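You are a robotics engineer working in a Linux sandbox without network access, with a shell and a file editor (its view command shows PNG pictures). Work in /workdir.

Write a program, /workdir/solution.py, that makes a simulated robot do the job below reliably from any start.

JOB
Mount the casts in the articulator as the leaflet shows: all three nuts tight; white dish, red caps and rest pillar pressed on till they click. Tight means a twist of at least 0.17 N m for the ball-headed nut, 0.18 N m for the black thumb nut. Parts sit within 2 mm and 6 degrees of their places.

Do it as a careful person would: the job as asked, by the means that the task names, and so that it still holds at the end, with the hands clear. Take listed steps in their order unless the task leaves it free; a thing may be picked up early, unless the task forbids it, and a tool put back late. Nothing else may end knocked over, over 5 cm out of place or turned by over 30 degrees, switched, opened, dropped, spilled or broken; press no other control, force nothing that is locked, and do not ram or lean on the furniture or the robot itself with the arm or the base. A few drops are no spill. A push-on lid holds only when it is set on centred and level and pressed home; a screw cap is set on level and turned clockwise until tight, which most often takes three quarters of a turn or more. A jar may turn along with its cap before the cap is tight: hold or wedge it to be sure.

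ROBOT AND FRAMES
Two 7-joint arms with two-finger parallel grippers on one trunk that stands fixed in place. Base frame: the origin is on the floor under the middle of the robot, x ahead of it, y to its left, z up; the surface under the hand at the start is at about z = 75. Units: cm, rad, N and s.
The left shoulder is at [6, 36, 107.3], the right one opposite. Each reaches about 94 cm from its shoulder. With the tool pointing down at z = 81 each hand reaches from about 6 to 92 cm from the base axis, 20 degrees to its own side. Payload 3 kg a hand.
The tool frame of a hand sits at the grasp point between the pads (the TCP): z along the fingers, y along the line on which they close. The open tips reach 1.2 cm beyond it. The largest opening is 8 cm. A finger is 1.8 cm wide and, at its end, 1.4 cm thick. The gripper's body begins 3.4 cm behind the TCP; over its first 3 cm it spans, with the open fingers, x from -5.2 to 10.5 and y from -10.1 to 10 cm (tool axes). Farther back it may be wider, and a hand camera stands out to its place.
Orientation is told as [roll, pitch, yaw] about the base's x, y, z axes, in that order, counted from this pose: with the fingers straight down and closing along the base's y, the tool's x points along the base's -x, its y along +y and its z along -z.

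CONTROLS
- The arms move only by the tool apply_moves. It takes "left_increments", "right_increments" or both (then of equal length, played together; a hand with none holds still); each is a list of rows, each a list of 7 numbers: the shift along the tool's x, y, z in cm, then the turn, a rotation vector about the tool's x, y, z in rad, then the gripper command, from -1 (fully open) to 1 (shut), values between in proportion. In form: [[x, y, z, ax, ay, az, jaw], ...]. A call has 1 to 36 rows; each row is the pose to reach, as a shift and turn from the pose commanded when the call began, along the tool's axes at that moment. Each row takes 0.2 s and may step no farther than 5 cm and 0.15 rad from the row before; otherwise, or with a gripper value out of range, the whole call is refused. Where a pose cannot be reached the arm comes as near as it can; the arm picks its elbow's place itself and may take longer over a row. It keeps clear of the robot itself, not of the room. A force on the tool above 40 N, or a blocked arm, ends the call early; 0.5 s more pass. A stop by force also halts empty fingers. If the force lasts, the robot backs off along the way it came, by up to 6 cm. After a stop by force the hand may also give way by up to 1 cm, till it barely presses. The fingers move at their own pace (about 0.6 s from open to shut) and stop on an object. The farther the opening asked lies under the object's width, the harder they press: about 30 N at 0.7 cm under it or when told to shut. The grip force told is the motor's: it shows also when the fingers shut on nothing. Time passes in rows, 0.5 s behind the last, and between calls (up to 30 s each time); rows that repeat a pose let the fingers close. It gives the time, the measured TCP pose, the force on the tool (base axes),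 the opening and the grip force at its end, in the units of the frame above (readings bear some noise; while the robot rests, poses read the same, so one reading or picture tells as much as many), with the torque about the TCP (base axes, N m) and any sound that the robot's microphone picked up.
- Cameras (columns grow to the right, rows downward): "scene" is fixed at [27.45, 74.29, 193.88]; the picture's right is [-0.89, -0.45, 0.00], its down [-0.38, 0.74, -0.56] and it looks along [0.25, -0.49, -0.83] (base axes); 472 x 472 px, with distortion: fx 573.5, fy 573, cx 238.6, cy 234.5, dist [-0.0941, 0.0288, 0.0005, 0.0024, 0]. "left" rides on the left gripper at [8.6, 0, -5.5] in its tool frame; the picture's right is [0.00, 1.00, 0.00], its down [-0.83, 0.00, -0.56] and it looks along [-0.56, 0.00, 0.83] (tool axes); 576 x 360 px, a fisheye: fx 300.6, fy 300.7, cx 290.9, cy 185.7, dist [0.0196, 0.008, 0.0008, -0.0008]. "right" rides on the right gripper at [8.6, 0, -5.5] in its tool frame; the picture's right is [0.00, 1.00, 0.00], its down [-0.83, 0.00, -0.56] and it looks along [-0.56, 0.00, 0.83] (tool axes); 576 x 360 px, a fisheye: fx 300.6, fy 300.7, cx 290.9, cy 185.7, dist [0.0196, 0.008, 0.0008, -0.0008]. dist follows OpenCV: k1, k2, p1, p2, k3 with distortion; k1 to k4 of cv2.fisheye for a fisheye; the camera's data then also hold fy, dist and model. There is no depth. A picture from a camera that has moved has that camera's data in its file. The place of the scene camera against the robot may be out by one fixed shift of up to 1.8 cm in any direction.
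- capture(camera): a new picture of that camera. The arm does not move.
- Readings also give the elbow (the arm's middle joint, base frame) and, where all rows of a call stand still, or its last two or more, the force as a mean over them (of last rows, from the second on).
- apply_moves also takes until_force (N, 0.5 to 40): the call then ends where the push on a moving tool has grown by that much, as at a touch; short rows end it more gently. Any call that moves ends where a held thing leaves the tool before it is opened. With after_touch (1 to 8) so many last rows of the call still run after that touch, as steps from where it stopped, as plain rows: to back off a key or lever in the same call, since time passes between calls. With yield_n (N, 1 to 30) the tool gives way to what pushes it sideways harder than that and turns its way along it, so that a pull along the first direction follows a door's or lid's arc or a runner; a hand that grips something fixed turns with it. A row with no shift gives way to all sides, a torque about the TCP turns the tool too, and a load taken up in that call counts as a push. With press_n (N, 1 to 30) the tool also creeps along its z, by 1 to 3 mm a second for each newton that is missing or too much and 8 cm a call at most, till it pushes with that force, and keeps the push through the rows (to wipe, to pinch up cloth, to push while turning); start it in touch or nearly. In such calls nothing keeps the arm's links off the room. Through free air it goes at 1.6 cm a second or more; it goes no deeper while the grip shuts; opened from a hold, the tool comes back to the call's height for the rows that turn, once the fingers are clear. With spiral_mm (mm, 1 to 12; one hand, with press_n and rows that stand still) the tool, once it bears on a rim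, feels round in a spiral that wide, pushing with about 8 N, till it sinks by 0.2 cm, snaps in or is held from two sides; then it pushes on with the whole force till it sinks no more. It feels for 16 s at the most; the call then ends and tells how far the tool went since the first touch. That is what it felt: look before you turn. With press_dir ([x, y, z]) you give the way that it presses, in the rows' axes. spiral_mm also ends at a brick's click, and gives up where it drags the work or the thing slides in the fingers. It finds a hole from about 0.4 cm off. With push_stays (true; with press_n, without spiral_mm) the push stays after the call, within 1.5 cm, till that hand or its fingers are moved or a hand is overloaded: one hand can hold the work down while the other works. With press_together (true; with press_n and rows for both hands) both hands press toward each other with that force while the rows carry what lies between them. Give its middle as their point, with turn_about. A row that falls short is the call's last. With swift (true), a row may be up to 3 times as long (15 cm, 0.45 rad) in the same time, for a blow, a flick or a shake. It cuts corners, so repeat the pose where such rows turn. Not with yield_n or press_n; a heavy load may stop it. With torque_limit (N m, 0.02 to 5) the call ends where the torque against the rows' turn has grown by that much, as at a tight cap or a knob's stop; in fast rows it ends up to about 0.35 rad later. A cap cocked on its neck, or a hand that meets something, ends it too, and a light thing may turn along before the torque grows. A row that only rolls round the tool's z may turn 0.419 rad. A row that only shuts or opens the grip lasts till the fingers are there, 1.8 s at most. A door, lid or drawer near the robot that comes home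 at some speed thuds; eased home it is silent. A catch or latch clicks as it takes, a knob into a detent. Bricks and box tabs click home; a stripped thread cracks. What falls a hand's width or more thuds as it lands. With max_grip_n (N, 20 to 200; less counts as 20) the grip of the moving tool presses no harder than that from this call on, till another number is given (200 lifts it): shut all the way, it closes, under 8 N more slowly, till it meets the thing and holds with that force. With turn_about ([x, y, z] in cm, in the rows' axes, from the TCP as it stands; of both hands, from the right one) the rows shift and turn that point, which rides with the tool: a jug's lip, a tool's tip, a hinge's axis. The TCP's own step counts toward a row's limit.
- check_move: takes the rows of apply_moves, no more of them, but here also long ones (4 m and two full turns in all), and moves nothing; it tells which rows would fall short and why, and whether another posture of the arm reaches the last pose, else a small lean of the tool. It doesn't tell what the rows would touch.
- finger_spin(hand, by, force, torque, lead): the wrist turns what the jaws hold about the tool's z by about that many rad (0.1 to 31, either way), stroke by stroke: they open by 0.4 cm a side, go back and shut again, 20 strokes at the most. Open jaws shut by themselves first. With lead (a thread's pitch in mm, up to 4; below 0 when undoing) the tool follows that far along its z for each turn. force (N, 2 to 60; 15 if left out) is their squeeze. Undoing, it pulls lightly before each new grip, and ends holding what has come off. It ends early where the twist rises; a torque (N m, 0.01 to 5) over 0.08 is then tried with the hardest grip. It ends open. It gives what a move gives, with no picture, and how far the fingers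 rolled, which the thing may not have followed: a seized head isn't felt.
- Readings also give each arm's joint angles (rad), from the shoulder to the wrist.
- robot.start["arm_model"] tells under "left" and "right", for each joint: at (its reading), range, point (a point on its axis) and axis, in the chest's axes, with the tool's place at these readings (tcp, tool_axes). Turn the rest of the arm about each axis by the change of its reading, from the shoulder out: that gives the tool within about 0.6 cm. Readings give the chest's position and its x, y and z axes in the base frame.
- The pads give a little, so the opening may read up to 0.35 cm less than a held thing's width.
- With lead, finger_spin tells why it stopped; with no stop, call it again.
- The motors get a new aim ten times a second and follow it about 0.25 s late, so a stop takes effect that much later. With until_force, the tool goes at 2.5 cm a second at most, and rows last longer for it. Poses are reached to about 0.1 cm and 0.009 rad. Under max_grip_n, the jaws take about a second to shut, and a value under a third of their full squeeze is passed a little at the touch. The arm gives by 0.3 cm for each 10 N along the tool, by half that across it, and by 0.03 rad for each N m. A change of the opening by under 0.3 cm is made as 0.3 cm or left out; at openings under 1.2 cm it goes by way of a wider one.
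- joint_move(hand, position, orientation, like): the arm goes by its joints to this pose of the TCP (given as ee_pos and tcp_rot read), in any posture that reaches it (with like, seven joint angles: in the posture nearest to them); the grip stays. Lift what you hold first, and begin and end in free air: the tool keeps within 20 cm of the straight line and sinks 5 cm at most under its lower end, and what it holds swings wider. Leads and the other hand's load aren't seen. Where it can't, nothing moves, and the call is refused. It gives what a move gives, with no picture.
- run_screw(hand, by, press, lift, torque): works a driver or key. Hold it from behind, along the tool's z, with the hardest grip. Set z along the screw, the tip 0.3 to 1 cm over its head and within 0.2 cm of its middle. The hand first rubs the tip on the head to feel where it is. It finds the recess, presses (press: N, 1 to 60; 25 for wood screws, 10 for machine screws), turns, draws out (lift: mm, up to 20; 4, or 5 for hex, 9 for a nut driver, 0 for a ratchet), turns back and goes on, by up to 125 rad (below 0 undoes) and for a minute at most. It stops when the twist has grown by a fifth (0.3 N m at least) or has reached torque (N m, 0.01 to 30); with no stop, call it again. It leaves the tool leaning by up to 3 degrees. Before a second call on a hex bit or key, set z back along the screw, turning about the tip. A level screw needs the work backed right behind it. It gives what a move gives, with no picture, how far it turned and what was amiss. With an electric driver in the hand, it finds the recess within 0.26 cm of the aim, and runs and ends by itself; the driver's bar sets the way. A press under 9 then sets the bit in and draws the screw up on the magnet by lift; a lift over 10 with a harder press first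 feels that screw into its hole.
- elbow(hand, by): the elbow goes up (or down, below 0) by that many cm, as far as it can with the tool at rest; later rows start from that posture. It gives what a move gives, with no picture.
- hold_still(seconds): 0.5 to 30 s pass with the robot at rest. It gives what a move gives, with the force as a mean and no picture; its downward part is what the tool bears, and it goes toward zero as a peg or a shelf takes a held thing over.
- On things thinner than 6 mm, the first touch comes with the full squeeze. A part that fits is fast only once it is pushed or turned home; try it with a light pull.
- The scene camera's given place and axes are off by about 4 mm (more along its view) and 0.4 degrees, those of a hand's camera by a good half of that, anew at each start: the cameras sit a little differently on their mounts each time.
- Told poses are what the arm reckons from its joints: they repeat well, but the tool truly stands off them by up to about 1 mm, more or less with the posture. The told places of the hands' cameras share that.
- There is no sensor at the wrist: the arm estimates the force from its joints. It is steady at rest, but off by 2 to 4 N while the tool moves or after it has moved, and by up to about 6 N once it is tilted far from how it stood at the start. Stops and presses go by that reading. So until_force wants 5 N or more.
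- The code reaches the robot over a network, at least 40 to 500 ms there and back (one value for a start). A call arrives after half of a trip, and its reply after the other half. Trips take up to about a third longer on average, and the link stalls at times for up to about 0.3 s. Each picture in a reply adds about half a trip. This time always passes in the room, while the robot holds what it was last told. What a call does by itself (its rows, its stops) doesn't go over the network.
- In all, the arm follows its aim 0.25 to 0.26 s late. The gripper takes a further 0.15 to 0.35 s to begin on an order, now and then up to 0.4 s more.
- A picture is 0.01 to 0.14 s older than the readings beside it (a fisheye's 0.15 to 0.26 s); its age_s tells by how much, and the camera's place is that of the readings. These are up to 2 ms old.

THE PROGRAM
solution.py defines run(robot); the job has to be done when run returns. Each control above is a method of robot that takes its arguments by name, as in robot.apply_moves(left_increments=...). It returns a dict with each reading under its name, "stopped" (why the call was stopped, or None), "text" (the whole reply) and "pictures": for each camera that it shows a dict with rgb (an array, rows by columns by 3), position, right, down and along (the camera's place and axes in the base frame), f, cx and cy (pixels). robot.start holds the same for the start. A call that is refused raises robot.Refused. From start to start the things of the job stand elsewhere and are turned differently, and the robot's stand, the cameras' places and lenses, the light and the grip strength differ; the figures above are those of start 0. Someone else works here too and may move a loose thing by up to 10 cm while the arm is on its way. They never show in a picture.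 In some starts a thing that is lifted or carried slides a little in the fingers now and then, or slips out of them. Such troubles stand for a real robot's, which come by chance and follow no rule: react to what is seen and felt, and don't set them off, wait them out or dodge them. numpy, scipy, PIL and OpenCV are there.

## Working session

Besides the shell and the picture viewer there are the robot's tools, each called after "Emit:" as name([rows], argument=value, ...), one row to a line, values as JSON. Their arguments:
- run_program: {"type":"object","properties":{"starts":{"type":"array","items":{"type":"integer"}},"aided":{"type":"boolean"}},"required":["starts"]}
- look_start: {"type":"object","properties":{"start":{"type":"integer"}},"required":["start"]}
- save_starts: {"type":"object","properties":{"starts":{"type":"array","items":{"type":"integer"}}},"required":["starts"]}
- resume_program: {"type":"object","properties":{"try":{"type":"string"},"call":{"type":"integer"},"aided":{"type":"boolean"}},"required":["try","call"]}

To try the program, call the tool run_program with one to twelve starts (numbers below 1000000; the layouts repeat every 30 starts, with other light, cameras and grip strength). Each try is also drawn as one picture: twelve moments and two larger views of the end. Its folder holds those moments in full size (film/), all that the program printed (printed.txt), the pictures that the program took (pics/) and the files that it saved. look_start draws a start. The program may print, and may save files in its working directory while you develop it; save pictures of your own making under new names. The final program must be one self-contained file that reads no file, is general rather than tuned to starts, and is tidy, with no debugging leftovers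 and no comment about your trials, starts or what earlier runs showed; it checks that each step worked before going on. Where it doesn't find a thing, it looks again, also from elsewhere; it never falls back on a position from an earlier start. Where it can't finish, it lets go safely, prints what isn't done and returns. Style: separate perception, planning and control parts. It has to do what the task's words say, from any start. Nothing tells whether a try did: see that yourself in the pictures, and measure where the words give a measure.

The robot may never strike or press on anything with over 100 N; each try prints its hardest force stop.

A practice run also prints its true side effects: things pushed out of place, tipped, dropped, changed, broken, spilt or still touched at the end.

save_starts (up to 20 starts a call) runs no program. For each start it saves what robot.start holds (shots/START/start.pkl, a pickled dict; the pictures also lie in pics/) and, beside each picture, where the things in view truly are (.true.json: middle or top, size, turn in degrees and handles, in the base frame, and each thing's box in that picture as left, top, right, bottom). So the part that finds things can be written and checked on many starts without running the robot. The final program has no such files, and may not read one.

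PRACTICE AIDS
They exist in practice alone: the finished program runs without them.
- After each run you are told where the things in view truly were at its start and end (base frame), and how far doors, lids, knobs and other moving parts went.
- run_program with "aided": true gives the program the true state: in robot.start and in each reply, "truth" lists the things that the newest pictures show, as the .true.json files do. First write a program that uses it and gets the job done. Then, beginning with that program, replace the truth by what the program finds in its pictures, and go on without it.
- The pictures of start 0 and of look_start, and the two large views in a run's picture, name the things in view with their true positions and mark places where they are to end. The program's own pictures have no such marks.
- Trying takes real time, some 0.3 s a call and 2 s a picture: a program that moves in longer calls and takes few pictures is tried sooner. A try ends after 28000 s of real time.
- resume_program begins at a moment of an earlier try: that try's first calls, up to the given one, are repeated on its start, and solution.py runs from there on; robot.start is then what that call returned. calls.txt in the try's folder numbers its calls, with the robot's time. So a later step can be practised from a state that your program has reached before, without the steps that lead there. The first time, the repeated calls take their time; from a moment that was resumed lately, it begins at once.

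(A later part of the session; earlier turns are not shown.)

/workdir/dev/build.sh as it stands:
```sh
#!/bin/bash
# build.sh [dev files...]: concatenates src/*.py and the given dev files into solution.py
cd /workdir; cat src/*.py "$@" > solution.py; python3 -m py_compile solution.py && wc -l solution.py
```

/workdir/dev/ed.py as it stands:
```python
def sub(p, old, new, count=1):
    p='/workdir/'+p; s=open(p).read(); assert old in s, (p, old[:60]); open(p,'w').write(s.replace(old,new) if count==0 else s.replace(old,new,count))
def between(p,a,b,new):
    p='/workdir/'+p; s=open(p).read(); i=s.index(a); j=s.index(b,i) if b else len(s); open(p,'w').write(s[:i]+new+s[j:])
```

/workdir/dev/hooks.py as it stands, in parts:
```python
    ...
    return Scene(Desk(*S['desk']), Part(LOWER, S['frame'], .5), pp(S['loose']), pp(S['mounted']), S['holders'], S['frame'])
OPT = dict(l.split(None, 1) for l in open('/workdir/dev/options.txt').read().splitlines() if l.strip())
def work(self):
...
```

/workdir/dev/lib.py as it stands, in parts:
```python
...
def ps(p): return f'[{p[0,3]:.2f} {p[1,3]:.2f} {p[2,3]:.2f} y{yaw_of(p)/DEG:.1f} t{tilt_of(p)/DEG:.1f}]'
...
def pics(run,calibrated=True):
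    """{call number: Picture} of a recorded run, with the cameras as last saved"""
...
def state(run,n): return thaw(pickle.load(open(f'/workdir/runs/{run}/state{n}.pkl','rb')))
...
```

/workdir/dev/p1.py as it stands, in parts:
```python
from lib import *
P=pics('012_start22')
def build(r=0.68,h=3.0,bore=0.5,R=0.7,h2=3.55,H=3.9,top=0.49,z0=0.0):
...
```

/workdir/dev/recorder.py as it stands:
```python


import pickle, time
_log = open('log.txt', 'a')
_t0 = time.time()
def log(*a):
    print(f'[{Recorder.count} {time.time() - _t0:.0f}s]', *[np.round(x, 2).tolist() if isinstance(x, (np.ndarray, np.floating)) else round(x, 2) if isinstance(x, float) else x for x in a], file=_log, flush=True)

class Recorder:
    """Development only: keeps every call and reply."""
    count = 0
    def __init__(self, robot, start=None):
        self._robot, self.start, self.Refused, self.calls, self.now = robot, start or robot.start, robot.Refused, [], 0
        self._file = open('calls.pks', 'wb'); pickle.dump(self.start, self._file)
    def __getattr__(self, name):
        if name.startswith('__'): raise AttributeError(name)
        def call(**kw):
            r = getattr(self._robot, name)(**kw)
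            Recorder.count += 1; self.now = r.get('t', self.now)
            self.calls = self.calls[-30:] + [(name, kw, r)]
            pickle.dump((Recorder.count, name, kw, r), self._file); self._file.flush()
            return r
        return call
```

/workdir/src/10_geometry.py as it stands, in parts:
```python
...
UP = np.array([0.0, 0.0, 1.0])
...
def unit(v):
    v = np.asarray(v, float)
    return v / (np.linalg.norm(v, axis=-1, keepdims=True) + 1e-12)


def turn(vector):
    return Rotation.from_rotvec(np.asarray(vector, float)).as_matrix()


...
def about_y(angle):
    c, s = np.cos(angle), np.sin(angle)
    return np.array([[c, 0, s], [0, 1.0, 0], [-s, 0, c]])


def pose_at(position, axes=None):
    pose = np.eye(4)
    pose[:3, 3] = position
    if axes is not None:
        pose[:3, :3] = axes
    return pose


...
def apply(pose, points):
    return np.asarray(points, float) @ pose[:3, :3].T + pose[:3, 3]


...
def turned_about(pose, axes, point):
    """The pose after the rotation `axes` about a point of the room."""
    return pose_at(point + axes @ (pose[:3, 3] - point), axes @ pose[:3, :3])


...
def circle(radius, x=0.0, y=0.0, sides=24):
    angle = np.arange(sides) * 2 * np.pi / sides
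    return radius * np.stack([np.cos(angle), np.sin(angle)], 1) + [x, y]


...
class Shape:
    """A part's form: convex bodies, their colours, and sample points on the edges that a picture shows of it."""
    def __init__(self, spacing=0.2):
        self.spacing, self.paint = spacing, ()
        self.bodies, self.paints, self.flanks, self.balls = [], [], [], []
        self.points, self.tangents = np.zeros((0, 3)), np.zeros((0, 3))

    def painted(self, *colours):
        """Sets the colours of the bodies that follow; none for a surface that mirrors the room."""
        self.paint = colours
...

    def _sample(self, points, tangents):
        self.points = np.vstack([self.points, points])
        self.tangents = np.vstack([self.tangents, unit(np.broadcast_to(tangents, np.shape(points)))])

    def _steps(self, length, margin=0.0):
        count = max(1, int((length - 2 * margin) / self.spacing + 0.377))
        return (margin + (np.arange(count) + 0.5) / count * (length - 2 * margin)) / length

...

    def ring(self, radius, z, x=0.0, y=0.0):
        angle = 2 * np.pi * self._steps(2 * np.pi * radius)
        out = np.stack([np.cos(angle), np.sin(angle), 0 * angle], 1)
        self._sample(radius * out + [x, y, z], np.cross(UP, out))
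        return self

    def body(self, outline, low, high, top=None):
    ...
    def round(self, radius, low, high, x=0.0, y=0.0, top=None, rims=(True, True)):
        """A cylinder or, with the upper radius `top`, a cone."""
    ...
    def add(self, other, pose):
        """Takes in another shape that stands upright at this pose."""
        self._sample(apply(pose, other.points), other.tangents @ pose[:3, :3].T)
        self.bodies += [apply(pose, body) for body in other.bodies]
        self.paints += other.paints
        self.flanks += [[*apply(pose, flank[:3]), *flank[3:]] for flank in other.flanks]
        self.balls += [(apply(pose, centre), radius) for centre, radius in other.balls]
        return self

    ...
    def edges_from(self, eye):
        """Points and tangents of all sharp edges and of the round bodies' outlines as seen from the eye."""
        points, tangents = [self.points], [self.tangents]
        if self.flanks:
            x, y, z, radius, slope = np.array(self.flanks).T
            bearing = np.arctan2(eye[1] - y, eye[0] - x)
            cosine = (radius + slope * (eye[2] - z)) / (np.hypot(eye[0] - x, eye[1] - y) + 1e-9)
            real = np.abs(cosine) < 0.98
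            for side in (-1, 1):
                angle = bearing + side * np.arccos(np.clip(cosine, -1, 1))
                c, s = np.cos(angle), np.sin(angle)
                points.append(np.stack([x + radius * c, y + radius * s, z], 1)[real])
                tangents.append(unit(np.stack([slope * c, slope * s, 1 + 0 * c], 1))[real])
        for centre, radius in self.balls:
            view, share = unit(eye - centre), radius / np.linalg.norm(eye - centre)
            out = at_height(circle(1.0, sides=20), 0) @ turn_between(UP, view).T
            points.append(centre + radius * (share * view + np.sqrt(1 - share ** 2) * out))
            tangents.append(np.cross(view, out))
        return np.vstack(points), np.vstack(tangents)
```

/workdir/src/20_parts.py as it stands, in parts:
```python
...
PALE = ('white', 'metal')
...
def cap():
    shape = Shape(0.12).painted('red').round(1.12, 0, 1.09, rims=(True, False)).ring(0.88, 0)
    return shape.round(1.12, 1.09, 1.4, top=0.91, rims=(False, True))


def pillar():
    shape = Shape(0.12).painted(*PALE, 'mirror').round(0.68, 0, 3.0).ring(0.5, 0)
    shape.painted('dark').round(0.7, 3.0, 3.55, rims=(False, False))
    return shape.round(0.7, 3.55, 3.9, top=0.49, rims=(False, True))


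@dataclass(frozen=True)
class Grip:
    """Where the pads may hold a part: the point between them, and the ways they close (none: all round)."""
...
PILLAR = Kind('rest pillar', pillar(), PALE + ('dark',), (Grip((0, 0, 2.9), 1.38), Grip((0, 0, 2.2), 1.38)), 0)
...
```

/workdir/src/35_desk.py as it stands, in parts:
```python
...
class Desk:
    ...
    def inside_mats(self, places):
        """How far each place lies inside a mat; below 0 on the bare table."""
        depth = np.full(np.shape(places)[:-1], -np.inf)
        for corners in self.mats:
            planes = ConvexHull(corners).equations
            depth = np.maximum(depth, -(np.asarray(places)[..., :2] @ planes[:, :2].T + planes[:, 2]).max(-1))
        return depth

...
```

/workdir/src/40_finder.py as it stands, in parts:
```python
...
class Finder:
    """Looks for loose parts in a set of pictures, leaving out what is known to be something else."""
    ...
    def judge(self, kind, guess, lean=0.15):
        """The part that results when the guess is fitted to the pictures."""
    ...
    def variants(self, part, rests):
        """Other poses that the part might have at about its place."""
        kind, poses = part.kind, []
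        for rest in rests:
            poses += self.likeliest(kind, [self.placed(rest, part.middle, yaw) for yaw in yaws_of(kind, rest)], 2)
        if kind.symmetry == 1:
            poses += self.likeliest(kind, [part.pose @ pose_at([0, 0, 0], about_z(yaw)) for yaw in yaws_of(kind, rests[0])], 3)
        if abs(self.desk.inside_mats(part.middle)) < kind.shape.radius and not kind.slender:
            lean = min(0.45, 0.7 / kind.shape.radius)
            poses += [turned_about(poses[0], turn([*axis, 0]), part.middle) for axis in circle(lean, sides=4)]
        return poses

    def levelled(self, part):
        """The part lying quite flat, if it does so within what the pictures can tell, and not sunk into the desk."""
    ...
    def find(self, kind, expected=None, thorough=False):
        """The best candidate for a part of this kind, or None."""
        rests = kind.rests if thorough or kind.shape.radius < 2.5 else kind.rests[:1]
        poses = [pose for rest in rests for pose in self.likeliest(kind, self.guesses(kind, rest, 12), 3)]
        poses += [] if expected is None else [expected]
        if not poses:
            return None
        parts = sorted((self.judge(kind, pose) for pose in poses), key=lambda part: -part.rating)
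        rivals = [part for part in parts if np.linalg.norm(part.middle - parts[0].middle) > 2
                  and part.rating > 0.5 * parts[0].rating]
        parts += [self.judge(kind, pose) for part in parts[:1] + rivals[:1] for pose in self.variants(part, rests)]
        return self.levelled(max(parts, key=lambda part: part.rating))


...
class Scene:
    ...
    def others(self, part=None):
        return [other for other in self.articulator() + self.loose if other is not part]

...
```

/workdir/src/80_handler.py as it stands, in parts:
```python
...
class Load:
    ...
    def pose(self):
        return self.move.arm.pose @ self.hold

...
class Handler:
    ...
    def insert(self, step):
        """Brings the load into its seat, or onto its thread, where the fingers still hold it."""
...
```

View /workdir/view/a.png

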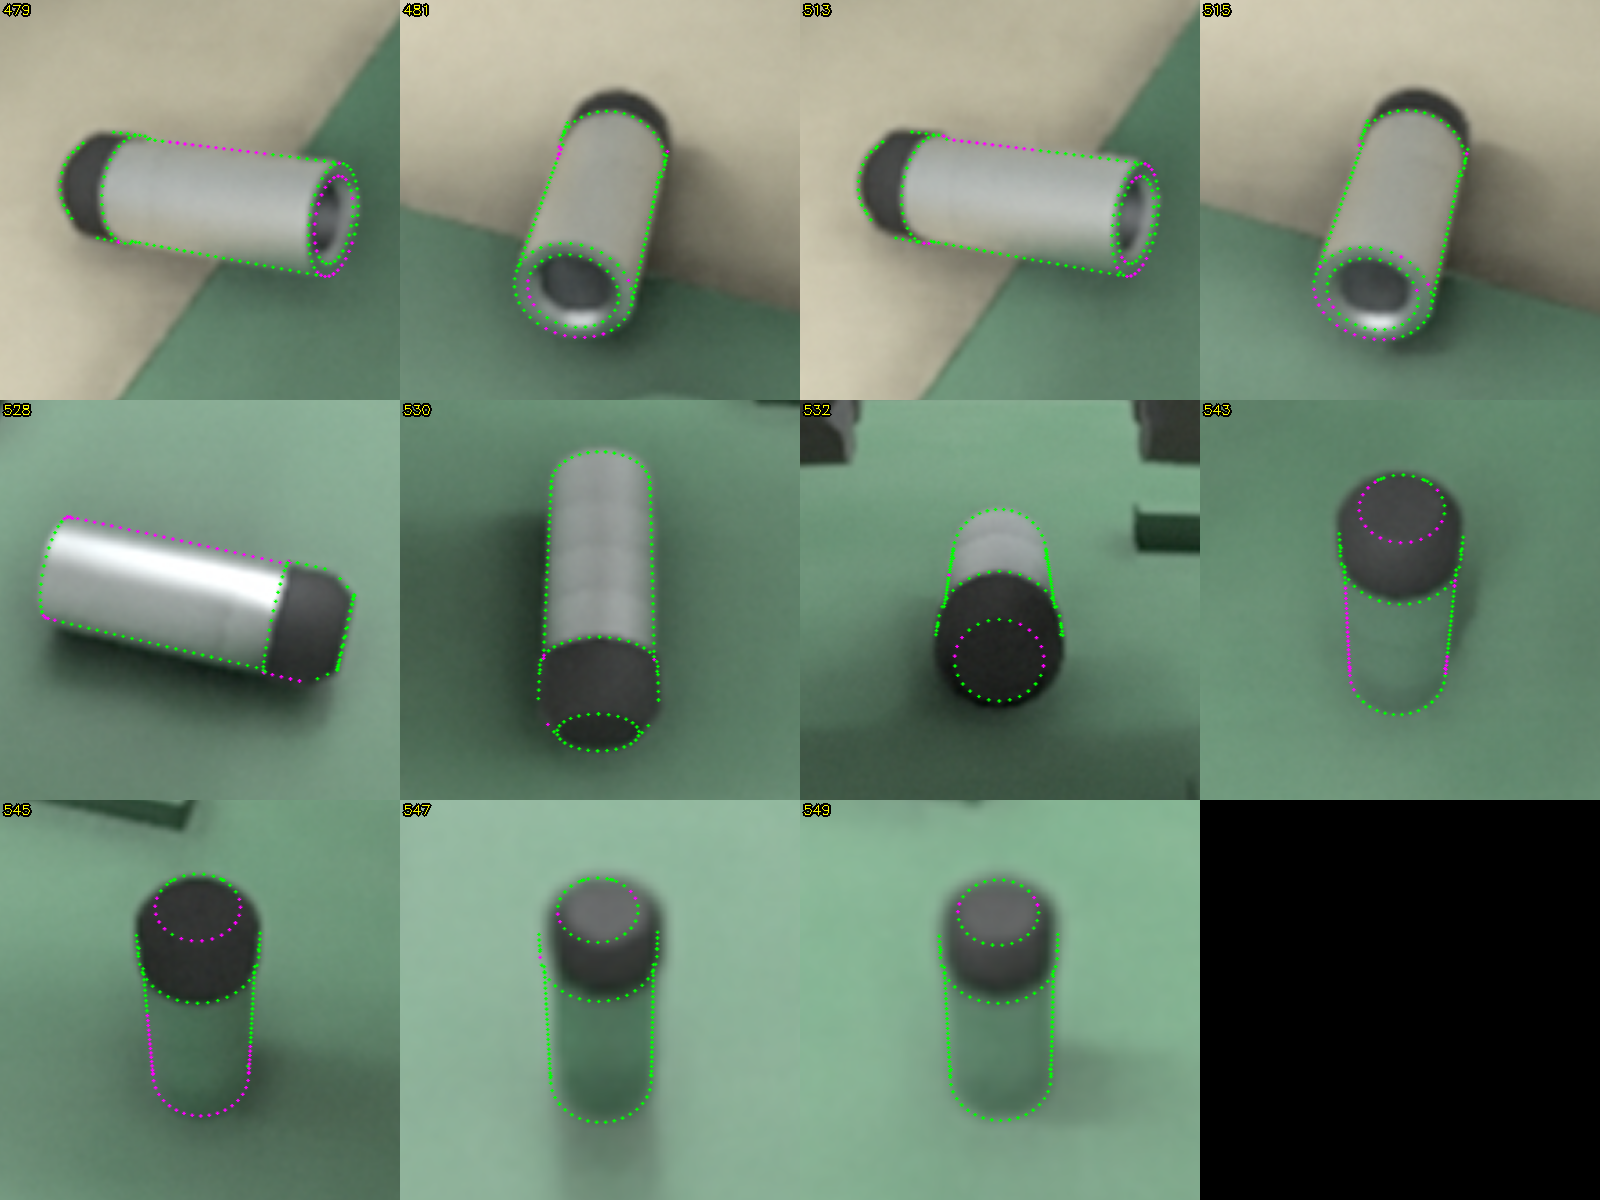

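```bash
cd /workdir/dev; cat > /tmp/e.py <<'E'
import sys; sys.path.insert(0,'/workdir/dev')
from ed import *
G='src/10_geometry.py'
sub(G,"""        self.points, self.tangents = np.zeros((0, 3)), np.zeros((0, 3))

    def painted""","""        self.points, self.tangents = np.zeros((0, 3)), np.zeros((0, 3))
        self.faces = np.zeros((0, 2, 3))    # normals on both sides of an edge that shows only as an outline; else zero

    def painted""")
sub(G,"""    def _sample(self, points, tangents):
        self.points = np.vstack([self.points, points])
        self.tangents = np.vstack([self.tangents, unit(np.broadcast_to(tangents, np.shape(points)))])
""","""    def _sample(self, points, tangents, faces=0.0):
        self.points = np.vstack([self.points, points])
        self.tangents = np.vstack([self.tangents, unit(np.broadcast_to(tangents, np.shape(points)))])
        self.faces = np.vstack([self.faces, np.broadcast_to(faces, (len(points), 2, 3))])
""")
sub(G,"""    def ring(self, radius, z, x=0.0, y=0.0):
        angle = 2 * np.pi * self._steps(2 * np.pi * radius)
        out = np.stack([np.cos(angle), np.sin(angle), 0 * angle], 1)
        self._sample(radius * out + [x, y, z], np.cross(UP, out))
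        return self
""","""    def ring(self, radius, z, x=0.0, y=0.0, faint=None):
        \"\"\"A round edge. For a faint one, give how far the normals of the faces below and above it point upward.\"\"\"
        angle = 2 * np.pi * self._steps(2 * np.pi * radius)
        out = np.stack([np.cos(angle), np.sin(angle), 0 * angle], 1)
        faces = np.stack([np.cos(rise) * out + np.sin(rise) * UP for rise in faint], 1) if faint else 0.0
        self._sample(radius * out + [x, y, z], np.cross(UP, out), faces)
        return self
""")
sub(G,"self._sample(apply(pose, other.points), other.tangents @ pose[:3, :3].T)","self._sample(apply(pose, other.points), other.tangents @ pose[:3, :3].T, other.faces @ pose[:3, :3].T)")
sub(G,"""        points, tangents = [self.points], [self.tangents]
""","""        shows = np.einsum('nfk,nk->nf', self.faces, eye - self.points).prod(1) <= 0
        points, tangents = [self.points[shows]], [self.tangents[shows]]
""")
P='src/20_parts.py'
between(P,"def pillar():","@dataclass(frozen=True)\nclass Grip",'''def pillar():
    shape = Shape(0.12).painted(*PALE, 'mirror').round(0.69, 0, 2.98, rims=(True, False)).ring(0.53, 0)
    shape.painted('dark').round(0.735, 2.98, 3.55, rims=(True, False)).ring(0.735, 3.55, faint=(0, 0.64))
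    return shape.round(0.735, 3.55, 3.88, top=0.49, rims=(False, False)).ring(0.49, 3.88, faint=(0.64, np.pi / 2))


''')
sub(P,"""    return shape.round(1.12, 1.09, 1.4, top=0.91, rims=(False, True))""","""    return shape.round(1.12, 1.09, 1.4, top=0.91, rims=(False, True)).ring(1.12, 1.09, faint=(0, 0.6))""")
F='src/40_finder.py'
sub(F,"""        if abs(self.desk.inside_mats(part.middle)) < kind.shape.radius and not kind.slender:
            lean = min(0.45, 0.7 / kind.shape.radius)
            poses += [turned_about(poses[0], turn([*axis, 0]), part.middle) for axis in circle(lean, sides=4)]
        return poses
""","""        return poses + self.leanings(part, poses[0])

    def leanings(self, part, pose):
        \"\"\"The pose tipped to four sides, if the part may lie on the edge of a mat.\"\"\"
        radius = part.kind.shape.radius
        if part.kind.slender or abs(self.desk.inside_mats(part.middle)) > radius:
            return []
        return [turned_about(pose, turn([*axis, 0]), part.middle) for axis in circle(min(0.45, 0.7 / radius), sides=4)]
""")
sub(F,"""        return self.levelled(max(parts, key=lambda part: part.rating))
""","""        best = max(parts, key=lambda part: part.rating)
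        parts += [self.judge(kind, pose) for pose in [best.pose] + self.leanings(best, best.pose)]
        return self.levelled(max(parts, key=lambda part: part.rating))
""")
E
cat ed.py; python3 /tmp/e.py; cat > p2.py <<'E'
from lib import *
import time
P=pics('012_start22'); sc=state('012_start22',16); part=sc.loose[0]
for ks,exp in (((479,481),part.pose),((483,485),part.pose),((513,515),part.pose),((528,530),pose_at([54.3,-24.5,76.5],about_y(np.pi/2))),*[((k,k+2),pose_at([56.25,-24.5,75.8])) for k in(543,547,551,555)]):
    t=time.time(); m=apply(exp,PILLAR.shape.middle)
    r=Finder([P[k] for k in ks],sc.desk,sc.others(part),m).find(PILLAR,exp); print(ks,round(r.rating,2),ps(r.pose),round(time.time()-t,1))
E
python3 p2.py
```

```text
def sub(p, old, new, count=1):
    p='/workdir/'+p; s=open(p).read(); assert old in s, (p, old[:60]); open(p,'w').write(s.replace(old,new) if count==0 else s.replace(old,new,count))
def between(p,a,b,new):
    p='/workdir/'+p; s=open(p).read(); i=s.index(a); j=s.index(b,i) if b else len(s); open(p,'w').write(s[:i]+new+s[j:])
(479, 481) 0.42 [64.21 -33.73 76.99 y97.1 t111.3] 0.9
(483, 485) 0.36 [64.32 -33.68 76.99 y-84.0 t111.3] 0.7
(513, 515) 0.43 [64.17 -33.73 77.05 y75.4 t111.1] 0.8
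(528, 530) 0.42 [54.38 -24.38 76.53 y-1.0 t90.0] 0.8
(543, 545) 0.35 [56.19 -24.33 75.80 y-90.0 t0.0] 0.9
(547, 549) 0.49 [56.27 -24.32 75.80 y6.1 t0.1] 0.7
(551, 553) 0.38 [56.11 -24.33 75.82 y-90.0 t0.0] 0.9
(555, 557) 0.49 [56.24 -24.26 75.80 y-90.2 t0.0] 0.7
```

```bash
cd /workdir; dev/build.sh dev/recorder.py dev/hooks.py; python3 -m pyflakes solution.py 2>/dev/null | head; cd dev; rm -f /tmp/scene_*.pkl; time python3 t8.py 008_start30 008_start35; cat sm.py
```

```text
2693 solution.py
008_start30 site [72.81 3.63 75.08 y-85.2 t0.0] [62.05 1.00 75.00 y-85.2 t0.0] 0.1
    wax bi r 3/0 STOP t3>0>0@75,-26 | lower  l 7/8 | white  r 0/0 | post l 6/8 | post l 7/8 | brace l 7/8 | ball-h r 0/0 | ball-h r 4/0 | blue p l 15/15 | yellow l 9/8 | wax bi r 0/0 | blue c r 7/8 | orange l 0/0 | upper  r 7/0 | pin r 7/8 | thumb  r 0/0 | red cap NONE | red ca r 27/30 STOP t174>180>180@78,-23 | red ca r 52/30 STOP t180>98>90@57,-16 | red ca r 30/45 STOP t90>15>0@58,-15 2s | red ca l 0/0 | rest p r 0/0 STOP t90>90>90@69,-31 | rest p r 45/38 STOP t90>8>0@68,-29 | rest p r 0/0
008_start35 site [56.24 1.13 75.09 y-103.3 t0.0] [56.24 1.13 75.09 y-103.3 t0.0] 0.1
    white  r 12/7 | post l 2/0 | post l 1/0 | brace l 0/0 | ball-h r 0/0 | ball-h r 0/0 | blue p l 15/15 | yellow l 8/7 | wax bi r 4/0 | blue c r 0/0 | orange l 0/0 | upper  r 6/0 | pin r 0/0 | thumb  r 0/0 | red ca r 0/0 | red ca r 0/0 | rest p r 48/23 STOP t168>98>90@44,-18 | rest p l 30/52 STOP t90>8>0@45,-17 | rest p l 0/0
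"""compact summary of runs: sm.py run..."""
import sys, re, glob
for run in [r for a in sys.argv[1:] for r in sorted(glob.glob(f'/workdir/runs/{a}*'))]:
    try: L = open(run + '/log.txt').read().splitlines()
    except OSError: print(run, 'no log'); continue
    out = []
    for l in L:
        m = re.match(r'\[(\d+) (\d+)s\] +(.*)', l)
        if not m: continue
        k, t, s = m.groups()
        if s.startswith('=='): out.append(f"|{s.split()[1]}@{k}")
        elif s.startswith('!!'): out.append(f"\n  !!{k} {s[11:].replace('Setback(', '').replace('the ', '')[:110]}\n")
        elif s.startswith('end') and 'None' not in s: out.append(f'\n  {s[:200]}')
        elif s.startswith('STOP'): out.append(f'STOP{k}({s[5:60]})')
        elif s.startswith('ARMPRESS'): out.append(f'\n  {k} {s}\n')
        elif s.startswith('finger_spin'):
            m = re.match(r'finger_spin (.*?) ([\d.]+|None) \[', s); out.append(('T' if 'torque' in m[1] else 's' if m[1] == 'None' else f'<{m[1][:30]}>') + m[2][:4])
        elif s.startswith('joint_move'): out.append('J')
        elif s.startswith('HEARD'): out.append(s[6:])
        elif s.startswith('plan') and ' stop ' in s: out.append('stop') if out[-1] != 'stop' else 0
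        elif s.startswith('plan none'): pass
        elif s.startswith('press') and 'spiral' in s: out.append('spiral')
        elif s.startswith('press') and not s.startswith(('press 7', 'press 20')): out.append('p' + s.split()[1])
        elif s.startswith('in the way') and 'None' not in s: out.append('way:' + s.split(None, 4)[4])
        elif s.startswith('scene'):
            low = [p.strip() for p in s.split(')', 1)[-1].split('|') if re.search(r' 0\.[012]\d ', p)]; out.append(f'scene{low}')
        elif s.startswith('find') and (re.search(r's 0\.[012]\d ', s) or 'None' in s[:40]): out.append(f"lowfind{k}:{re.search(r's (0.[0-9]+|None)', s)[1]}")
    print(run.split('/')[-1], L[-1].split(']')[0], ' '.join(out).replace('J J', 'JJ').replace('J J', 'JJ'))
real	0m51.905s
user	0m53.964s
sys	0m0.673s
```

Emit:
run_program(starts=[22,24,1,35], aided=true)

```text
start 22: the program ran to its end; ended at 1404 s after 537 calls; force stops 0; side effects: none; picture: runs/017_start22/film.png
truly, at the start (base frame, cm): lower articulator frame middle [54.2, 3.5, 76.5], turned -93.0 degrees; square post middle [60.8, 36.6, 80.2], turned -89.0 degrees; square post middle [60.9, 30.1, 80.2], turned -89.0 degrees; cross brace middle [61.0, 22.1, 77.0], turned -89.0 degrees; blue mounting plate middle [54.5, 48.3, 75.8], turned 87.0 degrees; yellow mounted cast middle [51.2, 27.4, 77.6], turned -89.0 degrees; red wax bite middle [35.5, 33.1, 76.3], turned 171.0 degrees; blue mounted cast middle [36.5, 11.2, 77.5], turned -31.0 degrees; orange mounting plate middle [50.2, 20.0, 77.2], turned -15.0 degrees; upper articulator frame middle [45.0, -15.6, 76.8], turned 113.0 degrees; incisal pin middle [61.0, -35.4, 82.1], turned -93.0 degrees; ball-headed nut middle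 [31.7, -5.2, 76.4], turned 83.0 degrees; ball-headed nut middle [82.0, -27.4, 76.4], turned -128.0 degrees; black thumb nut middle [38.3, -39.7, 76.2], turned 57.0 degrees; white incisal dish middle [50.9, -45.5, 75.7], turned 177.0 degrees; red joint cap middle [65.9, -15.0, 76.5], turned -164.0 degrees
truly, at the end (base frame, cm): lower articulator frame middle [53.8, 3.2, 76.5], turned -92.0 degrees; square post middle [59.6, -1.5, 81.0], turned -96.0 degrees; square post middle [59.8, 7.7, 81.0], turned -6.0 degrees; cross brace middle [59.7, 3.1, 84.0], turned -92.0 degrees; blue mounting plate middle [54.1, 3.2, 77.4], turned 89.0 degrees; yellow mounted cast middle [53.8, 3.2, 79.4], turned -91.0 degrees; red wax bite middle [53.5, 3.2, 81.4], turned -91.0 degrees; blue mounted cast middle [53.7, 3.2, 83.7], turned -91.0 degrees; orange mounting plate middle [54.0, 3.2, 86.7], turned -89.0 degrees; upper articulator frame middle [53.7, 3.2, 87.3], turned -92.0 degrees; incisal pin middle [47.8, 3.4, 84.1], turned 154.0 degrees; ball-headed nut middle [59.8, 7.7, 85.8], turned -174.0 degrees; ball-headed nut middle [59.5, -1.5, 85.8], turned -57.0 degrees; black thumb nut middle [54.0, 3.2, 87.9], turned 154.0 degrees; white incisal dish middle [47.9, 3.4, 77.3], turned 45.0 degrees; red joint cap middle [59.7, 7.7, 88.0], turned 163.0 degrees
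Trying again: the orange plate has moved.
The casts are mounted.

start 24: the program ran to its end; ended at 1732 s after 605 calls; force stops 0; side effects: none; picture: runs/017_start24/film.png
truly, at the start (base frame, cm): lower articulator frame middle [51.8, -2.4, 76.5], turned -87.0 degrees; square post middle [54.7, 34.4, 80.2], turned -86.0 degrees; square post middle [55.1, 27.9, 80.2], turned -86.0 degrees; cross brace middle [55.7, 19.9, 77.0], turned -86.0 degrees; blue mounting plate middle [71.4, 38.4, 75.8], turned 87.0 degrees; yellow mounted cast middle [45.6, 24.7, 77.6], turned -86.0 degrees; red wax bite middle [37.8, 11.9, 76.3], turned 85.0 degrees; blue mounted cast middle [27.7, 11.0, 77.6], turned -90.0 degrees; orange mounting plate middle [37.9, -3.8, 76.4], turned -174.0 degrees; upper articulator frame middle [50.9, -19.7, 77.2], turned 112.0 degrees; incisal pin middle [57.5, -40.5, 82.1], turned -90.0 degrees; ball-headed nut middle [32.3, -33.4, 77.2], turned -145.0 degrees; ball-headed nut middle [41.6, -44.8, 77.2], turned -5.0 degrees; black thumb nut middle [36.6, -12.3, 75.6], turned -37.0 degrees; white incisal dish middle [31.4, 4.5, 75.7], turned -84.0 degrees; red joint cap middle [33.8, -25.3, 76.5], turned -169.0 degrees
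truly, at the end (base frame, cm): lower articulator frame middle [51.7, -2.7, 76.5], turned -87.0 degrees; square post middle [57.8, -7.0, 81.0], turned -1.0 degrees; square post middle [57.3, 2.2, 81.0], turned -90.0 degrees; cross brace middle [57.6, -2.4, 84.0], turned -87.0 degrees; blue mounting plate middle [52.0, -2.7, 77.4], turned 94.0 degrees; yellow mounted cast middle [51.7, -2.6, 79.4], turned -86.0 degrees; red wax bite middle [51.5, -2.6, 81.4], turned -86.0 degrees; blue mounted cast middle [51.7, -2.6, 83.7], turned -86.0 degrees; orange mounting plate middle [51.9, -2.6, 86.7], turned -177.0 degrees; upper articulator frame middle [51.7, -2.6, 87.3], turned -88.0 degrees; incisal pin middle [45.7, -2.9, 84.1], turned 157.0 degrees; ball-headed nut middle [57.3, 2.2, 85.8], turned -168.0 degrees; ball-headed nut middle [57.8, -7.0, 85.8], turned -152.0 degrees; black thumb nut middle [51.9, -2.6, 87.9], turned 175.0 degrees; white incisal dish middle [45.8, -3.0, 77.3], turned -35.0 degrees; red joint cap middle [57.3, 2.3, 88.0], turned 174.0 degrees
Trying again: 34 is not a number from 1 to 30.
Trying again: the red cap is not home.
Trying again: the red cap is not where it was.
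The casts are mounted.

start 1: the program ran to its end; ended at 1424 s after 591 calls; force stops 0; side effects: none; picture: runs/017_start1/film.png
truly, at the start (base frame, cm): lower articulator frame middle [52.3, -11.8, 76.5], turned -81.0 degrees; square post middle [55.3, 21.2, 80.2], turned -89.0 degrees; square post middle [55.4, 14.7, 80.2], turned -89.0 degrees; cross brace middle [55.4, 6.7, 77.0], turned -89.0 degrees; blue mounting plate middle [74.9, 20.8, 75.8], turned 100.0 degrees; yellow mounted cast middle [45.6, 12.1, 77.6], turned -89.0 degrees; red wax bite middle [32.6, 16.0, 76.3], turned -106.0 degrees; blue mounted cast middle [29.0, -7.9, 77.1], turned 29.0 degrees; orange mounting plate middle [54.1, 31.6, 76.4], turned 93.0 degrees; upper articulator frame middle [53.3, -32.3, 77.4], turned -105.0 degrees; incisal pin middle [57.5, -50.5, 82.1], turned -90.0 degrees; ball-headed nut middle [37.1, -48.3, 77.2], turned -1.0 degrees; ball-headed nut middle [39.1, -10.9, 76.4], turned 62.0 degrees; black thumb nut middle [44.1, -63.8, 75.6], turned -80.0 degrees; white incisal dish middle [32.6, -19.9, 75.7], turned -92.0 degrees; red joint cap middle [32.9, -52.0, 76.5], turned 128.0 degrees
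truly, at the end (base frame, cm): lower articulator frame middle [52.3, -11.8, 76.5], turned -81.0 degrees; square post middle [58.8, -15.5, 81.0], turned 4.0 degrees; square post middle [57.4, -6.4, 81.0], turned -176.0 degrees; cross brace middle [58.2, -10.9, 84.0], turned -81.0 degrees; blue mounting plate middle [52.6, -11.8, 77.4], turned -171.0 degrees; yellow mounted cast middle [52.3, -11.8, 79.4], turned -81.0 degrees; red wax bite middle [52.1, -11.8, 81.4], turned -82.0 degrees; blue mounted cast middle [52.3, -11.8, 83.7], turned -81.0 degrees; orange mounting plate middle [52.5, -11.7, 86.7], turned 100.0 degrees; upper articulator frame middle [52.3, -11.8, 87.3], turned -82.0 degrees; incisal pin middle [46.4, -12.6, 84.1], turned 175.0 degrees; ball-headed nut middle [58.8, -15.5, 85.8], turned 143.0 degrees; ball-headed nut middle [57.4, -6.4, 85.8], turned 111.0 degrees; black thumb nut middle [52.5, -11.7, 87.9], turned 95.0 degrees; white incisal dish middle [46.5, -12.7, 77.3], turned 174.0 degrees; red joint cap middle [58.7, -15.5, 88.0], turned 166.0 degrees
Trying again: the left arm stopped on its way (stopped in row 10 (left hand): the held thing left the tool; the commanded pose is now the measured one).
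Trying again: the right arm stopped on its way (stopped in row 4 (right hand): the held thing left the tool; the commanded pose is now the measured one).
Trying again: the right arm stopped on its way (it fell short).
Trying again: the right arm stopped on its way (stopped in row 3 (right hand): the held thing left the tool; the commanded pose is now the measured one).
The casts are mounted.

start 35: the program ran to its end; ended at 1289 s after 491 calls; force stops 6, the hardest at 53 N; side effects: none; picture: runs/017_start35/film.png
truly, at the start (base frame, cm): lower articulator frame middle [56.0, 1.1, 76.5], turned -103.0 degrees; square post middle [62.5, 38.0, 80.2], turned -90.0 degrees; square post middle [62.5, 31.5, 80.2], turned -90.0 degrees; cross brace middle [62.5, 23.5, 77.0], turned -90.0 degrees; blue mounting plate middle [34.7, 35.9, 76.6], turned 45.0 degrees; yellow mounted cast middle [52.7, 29.0, 77.6], turned -90.0 degrees; red wax bite middle [40.4, 21.2, 76.3], turned 126.0 degrees; blue mounted cast middle [36.2, 9.6, 77.1], turned 60.0 degrees; orange mounting plate middle [37.5, -2.7, 76.4], turned -99.0 degrees; upper articulator frame middle [68.9, -26.8, 76.7], turned 89.0 degrees; incisal pin middle [62.5, -35.5, 82.1], turned -90.0 degrees; ball-headed nut middle [39.2, -43.4, 76.4], turned 117.0 degrees; ball-headed nut middle [67.1, -46.9, 76.4], turned -5.0 degrees; black thumb nut middle [45.7, -23.6, 76.4], turned 164.0 degrees; white incisal dish middle [33.1, -26.3, 75.7], turned 26.0 degrees; red joint cap middle [70.0, -16.3, 75.7], turned 48.0 degrees
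truly, at the end (base frame, cm): lower articulator frame middle [54.8, 0.3, 76.5], turned -92.0 degrees; square post middle [60.4, -4.6, 81.0], turned -96.0 degrees; square post middle [60.8, 4.6, 81.0], turned -6.0 degrees; cross brace middle [60.6, 0.0, 84.0], turned -91.0 degrees; blue mounting plate middle [49.7, 7.6, 75.8], turned 3.0 degrees; yellow mounted cast middle [52.7, 0.9, 79.5], turned 23.0 degrees; red wax bite middle [53.4, -1.1, 79.3], turned 23.0 degrees; blue mounted cast middle [54.3, -3.2, 79.5], turned 23.0 degrees; orange mounting plate middle [58.1, -15.8, 79.4], turned 77.0 degrees; upper articulator frame middle [58.7, -15.7, 79.3], turned 77.0 degrees; incisal pin middle [56.2, -9.6, 76.6], turned -111.0 degrees; ball-headed nut middle [60.8, 4.6, 85.8], turned -176.0 degrees; ball-headed nut middle [60.4, -4.6, 85.8], turned 58.0 degrees; black thumb nut middle [59.3, -16.1, 79.4], turned -103.0 degrees; white incisal dish middle [48.8, 0.5, 77.3], turned 28.0 degrees; red joint cap middle [45.4, -17.4, 76.5], turned -170.0 degrees
Trying again: 34 is not a number from 1 to 30.
Trying again: the red cap is not home.
Trying again: the red cap is not where it was.
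Trying again: the right arm stopped on its way (stopped in row 2 (right hand): the force on the tool passed its limit at 43 N (the readings are from after the stop); the commanded pose is now the measured one).
Trying again: the right arm stopped on its way (stopped in row 2 (right hand): the force on the tool passed its limit at 45 N (the readings are from after the stop); the commanded pose is now the measured one).
Trying again: the right arm stopped on its way (stopped in row 2 (right hand): the force on the tool passed its limit at 49 N (the readings are from after the stop); the commanded pose is now the measured one).
Trying again: the right arm stopped on its way (stopped in row 2 (right hand): the force on the tool passed its limit at 51 N (the readings are from after the stop); the commanded pose is now the measured one).
Trying again: the right arm stopped on its way (stopped in row 2 (right hand): the force on the tool passed its limit at 40 N (the readings are from after the stop); the commanded pose is now the measured one).
Stopped: the right arm stopped on its way (stopped in row 2 (right hand): the force on the tool passed its limit at 40 N (the readings are from after the stop); the commanded pose is now the measured one). Not done: red cap, red cap, rest pillar.
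```

```bash
cd /workdir; python3 dev/sm.py 017; cat dev/lg.sh
```

```text
017_start1 [589 2346s scene['rest pil 0.29 27,-35 t85'] |0@40 snap |1@72 |2@93 lowfind98:0.29 |3@115 |4@136 s12.5 s12.5 T9.36 |5@169 s12.5 s12.5 T9.25 |6@203 |7@225 STOP237(stopped in row 10 (left hand): the held thing left the ) 
  !!237 'left arm stopped on its way (stopped in row 10 (left hand): held thing left tool; commanded pose is now measu
 |8@265 |9@286 |10@307 |11@329 |12@351 STOP362(stopped in row 4 (right hand): the held thing left the ) 
  !!362 'right arm stopped on its way (stopped in row 4 (right hand): held thing left tool; commanded pose is now meas
 lowfind368:0.06 lowfind368:0.11 |13@393 s12.5 s12.5 T9.29 T0.84 |14@450 snap |15@473 snap |16@496 stop 
  !!503 'right arm stopped on its way (it fell short)')
 stop JJ STOP518(stopped in row 3 (right hand): the held thing left the ) 
  !!518 'right arm stopped on its way (stopped in row 3 (right hand): held thing left tool; commanded pose is now meas
 JJJJJ stop snap p28 |17@569 |finished@586 JJ
017_start22 [536 2351s scene['brace 0.25 61,22'] |0@40 spiral snap |1@65 lowfind70:0.29 |2@87 lowfind91:0.29 |3@108 |4@129 s12.5 s12.5 T10.6 |5@162 stop s12.5 s12.5 s12.5 s12.5 T1.22 |6@215 |7@237 |8@258 |9@279 |10@301 
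  !!307 'orange plate has moved')
 |11@328 |12@349 |13@370 s12.5 s12.5 T9.16 T0.73 |14@422 snap |15@445 snap |16@468 stop snap p28 |17@522 |finished@536
017_start24 [603 2932s scene[] |0@40 snap |1@63 lowfind67:0.29 |2@84 |3@105 |4@126 stop s12.5 s12.5 s12.5 s12.5 T0.21 |5@180 s12.5 s12.5 s12.5 s12.5 T0.38 |6@217 JJ |7@242 |8@263 |9@284 |10@306 |11@327 |12@348 |13@369 s12.5 s12.5 T9.34 T0.38 |14@424 snap |15@447 p28 
  !!467 Refused('34 is not a number from 1 to 30')
 
  !!478 'red cap is not home')
 lowfind482:0.00 lowfind482:0.00 lowfind486:0.00 lowfind486:0.00 
  !!486 'red cap is not where it was')
 snap |16@535 stop snap p28 |17@589 |finished@603
017_start35 [489 2239s scene['brace 0.28 62,24', 'rest pil 0.24 41,-38 t90'] |0@40 spiral snap |1@65 |2@87 |3@108 |4@129 s12.5 s12.5 T10.5 |5@164 s12.5 s12.5 s12.5 s12.5 T0.04 |6@203 JJJJJ |7@231 |8@252 |9@273 |10@295 J |11@318 |12@340 |13@361 s12.5 s12.5 T9.62 T0.38 |14@415 lowfind419:0.21 stop p28 
  !!450 Refused('34 is not a number from 1 to 30')
 STOP451(stopped in row 12 (right hand): the force on the tool p) thud 
  !!464 'red cap is not home')
 lowfind476:0.06 lowfind476:0.06 
  !!480 'red cap is not where it was')
 STOP482(stopped in row 2 (right hand): the force on the tool pa) 
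  !!482 'right arm stopped on its way (stopped in row 2 (right hand): force on tool passed its limit at 43 N (readings
 STOP484(stopped in row 2 (right hand): the force on the tool pa) 
  !!484 'right arm stopped on its way (stopped in row 2 (right hand): force on tool passed its limit at 45 N (readings
 STOP486(stopped in row 2 (right hand): the force on the tool pa) 
  !!486 'right arm stopped on its way (stopped in row 2 (right hand): force on tool passed its limit at 49 N (readings
 STOP488(stopped in row 2 (right hand): the force on the tool pa) 
  !!488 'right arm stopped on its way (stopped in row 2 (right hand): force on tool passed its limit at 51 N (readings
 STOP489(stopped in row 2 (right hand): the force on the tool pa) 
  !!489 'right arm stopped on its way (stopped in row 2 (right hand): force on tool passed its limit at 40 N (readings

#!/bin/bash
# lg.sh run from to [grep -E pattern to drop]
awk -v a=$2 -v b=$3 '{n=substr($1,2)+0; if(n>=a&&n<=b) print}' runs/$1/log.txt | grep -Ev "${4:-^$}" | sed -E "s/^\[([0-9]+) [0-9]+s\] +/\1 /; s/; the commanded pose is now the measured one//; s/'hardest press[^']*',? ?//; s/'stops so far[^']*',? ?//; s/, /,/g; s/\.0([],) ])/\1/g; s/stopped in row/row/; s/ \((left|right) hand\)//" | cut -c1-${W:-170}
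```

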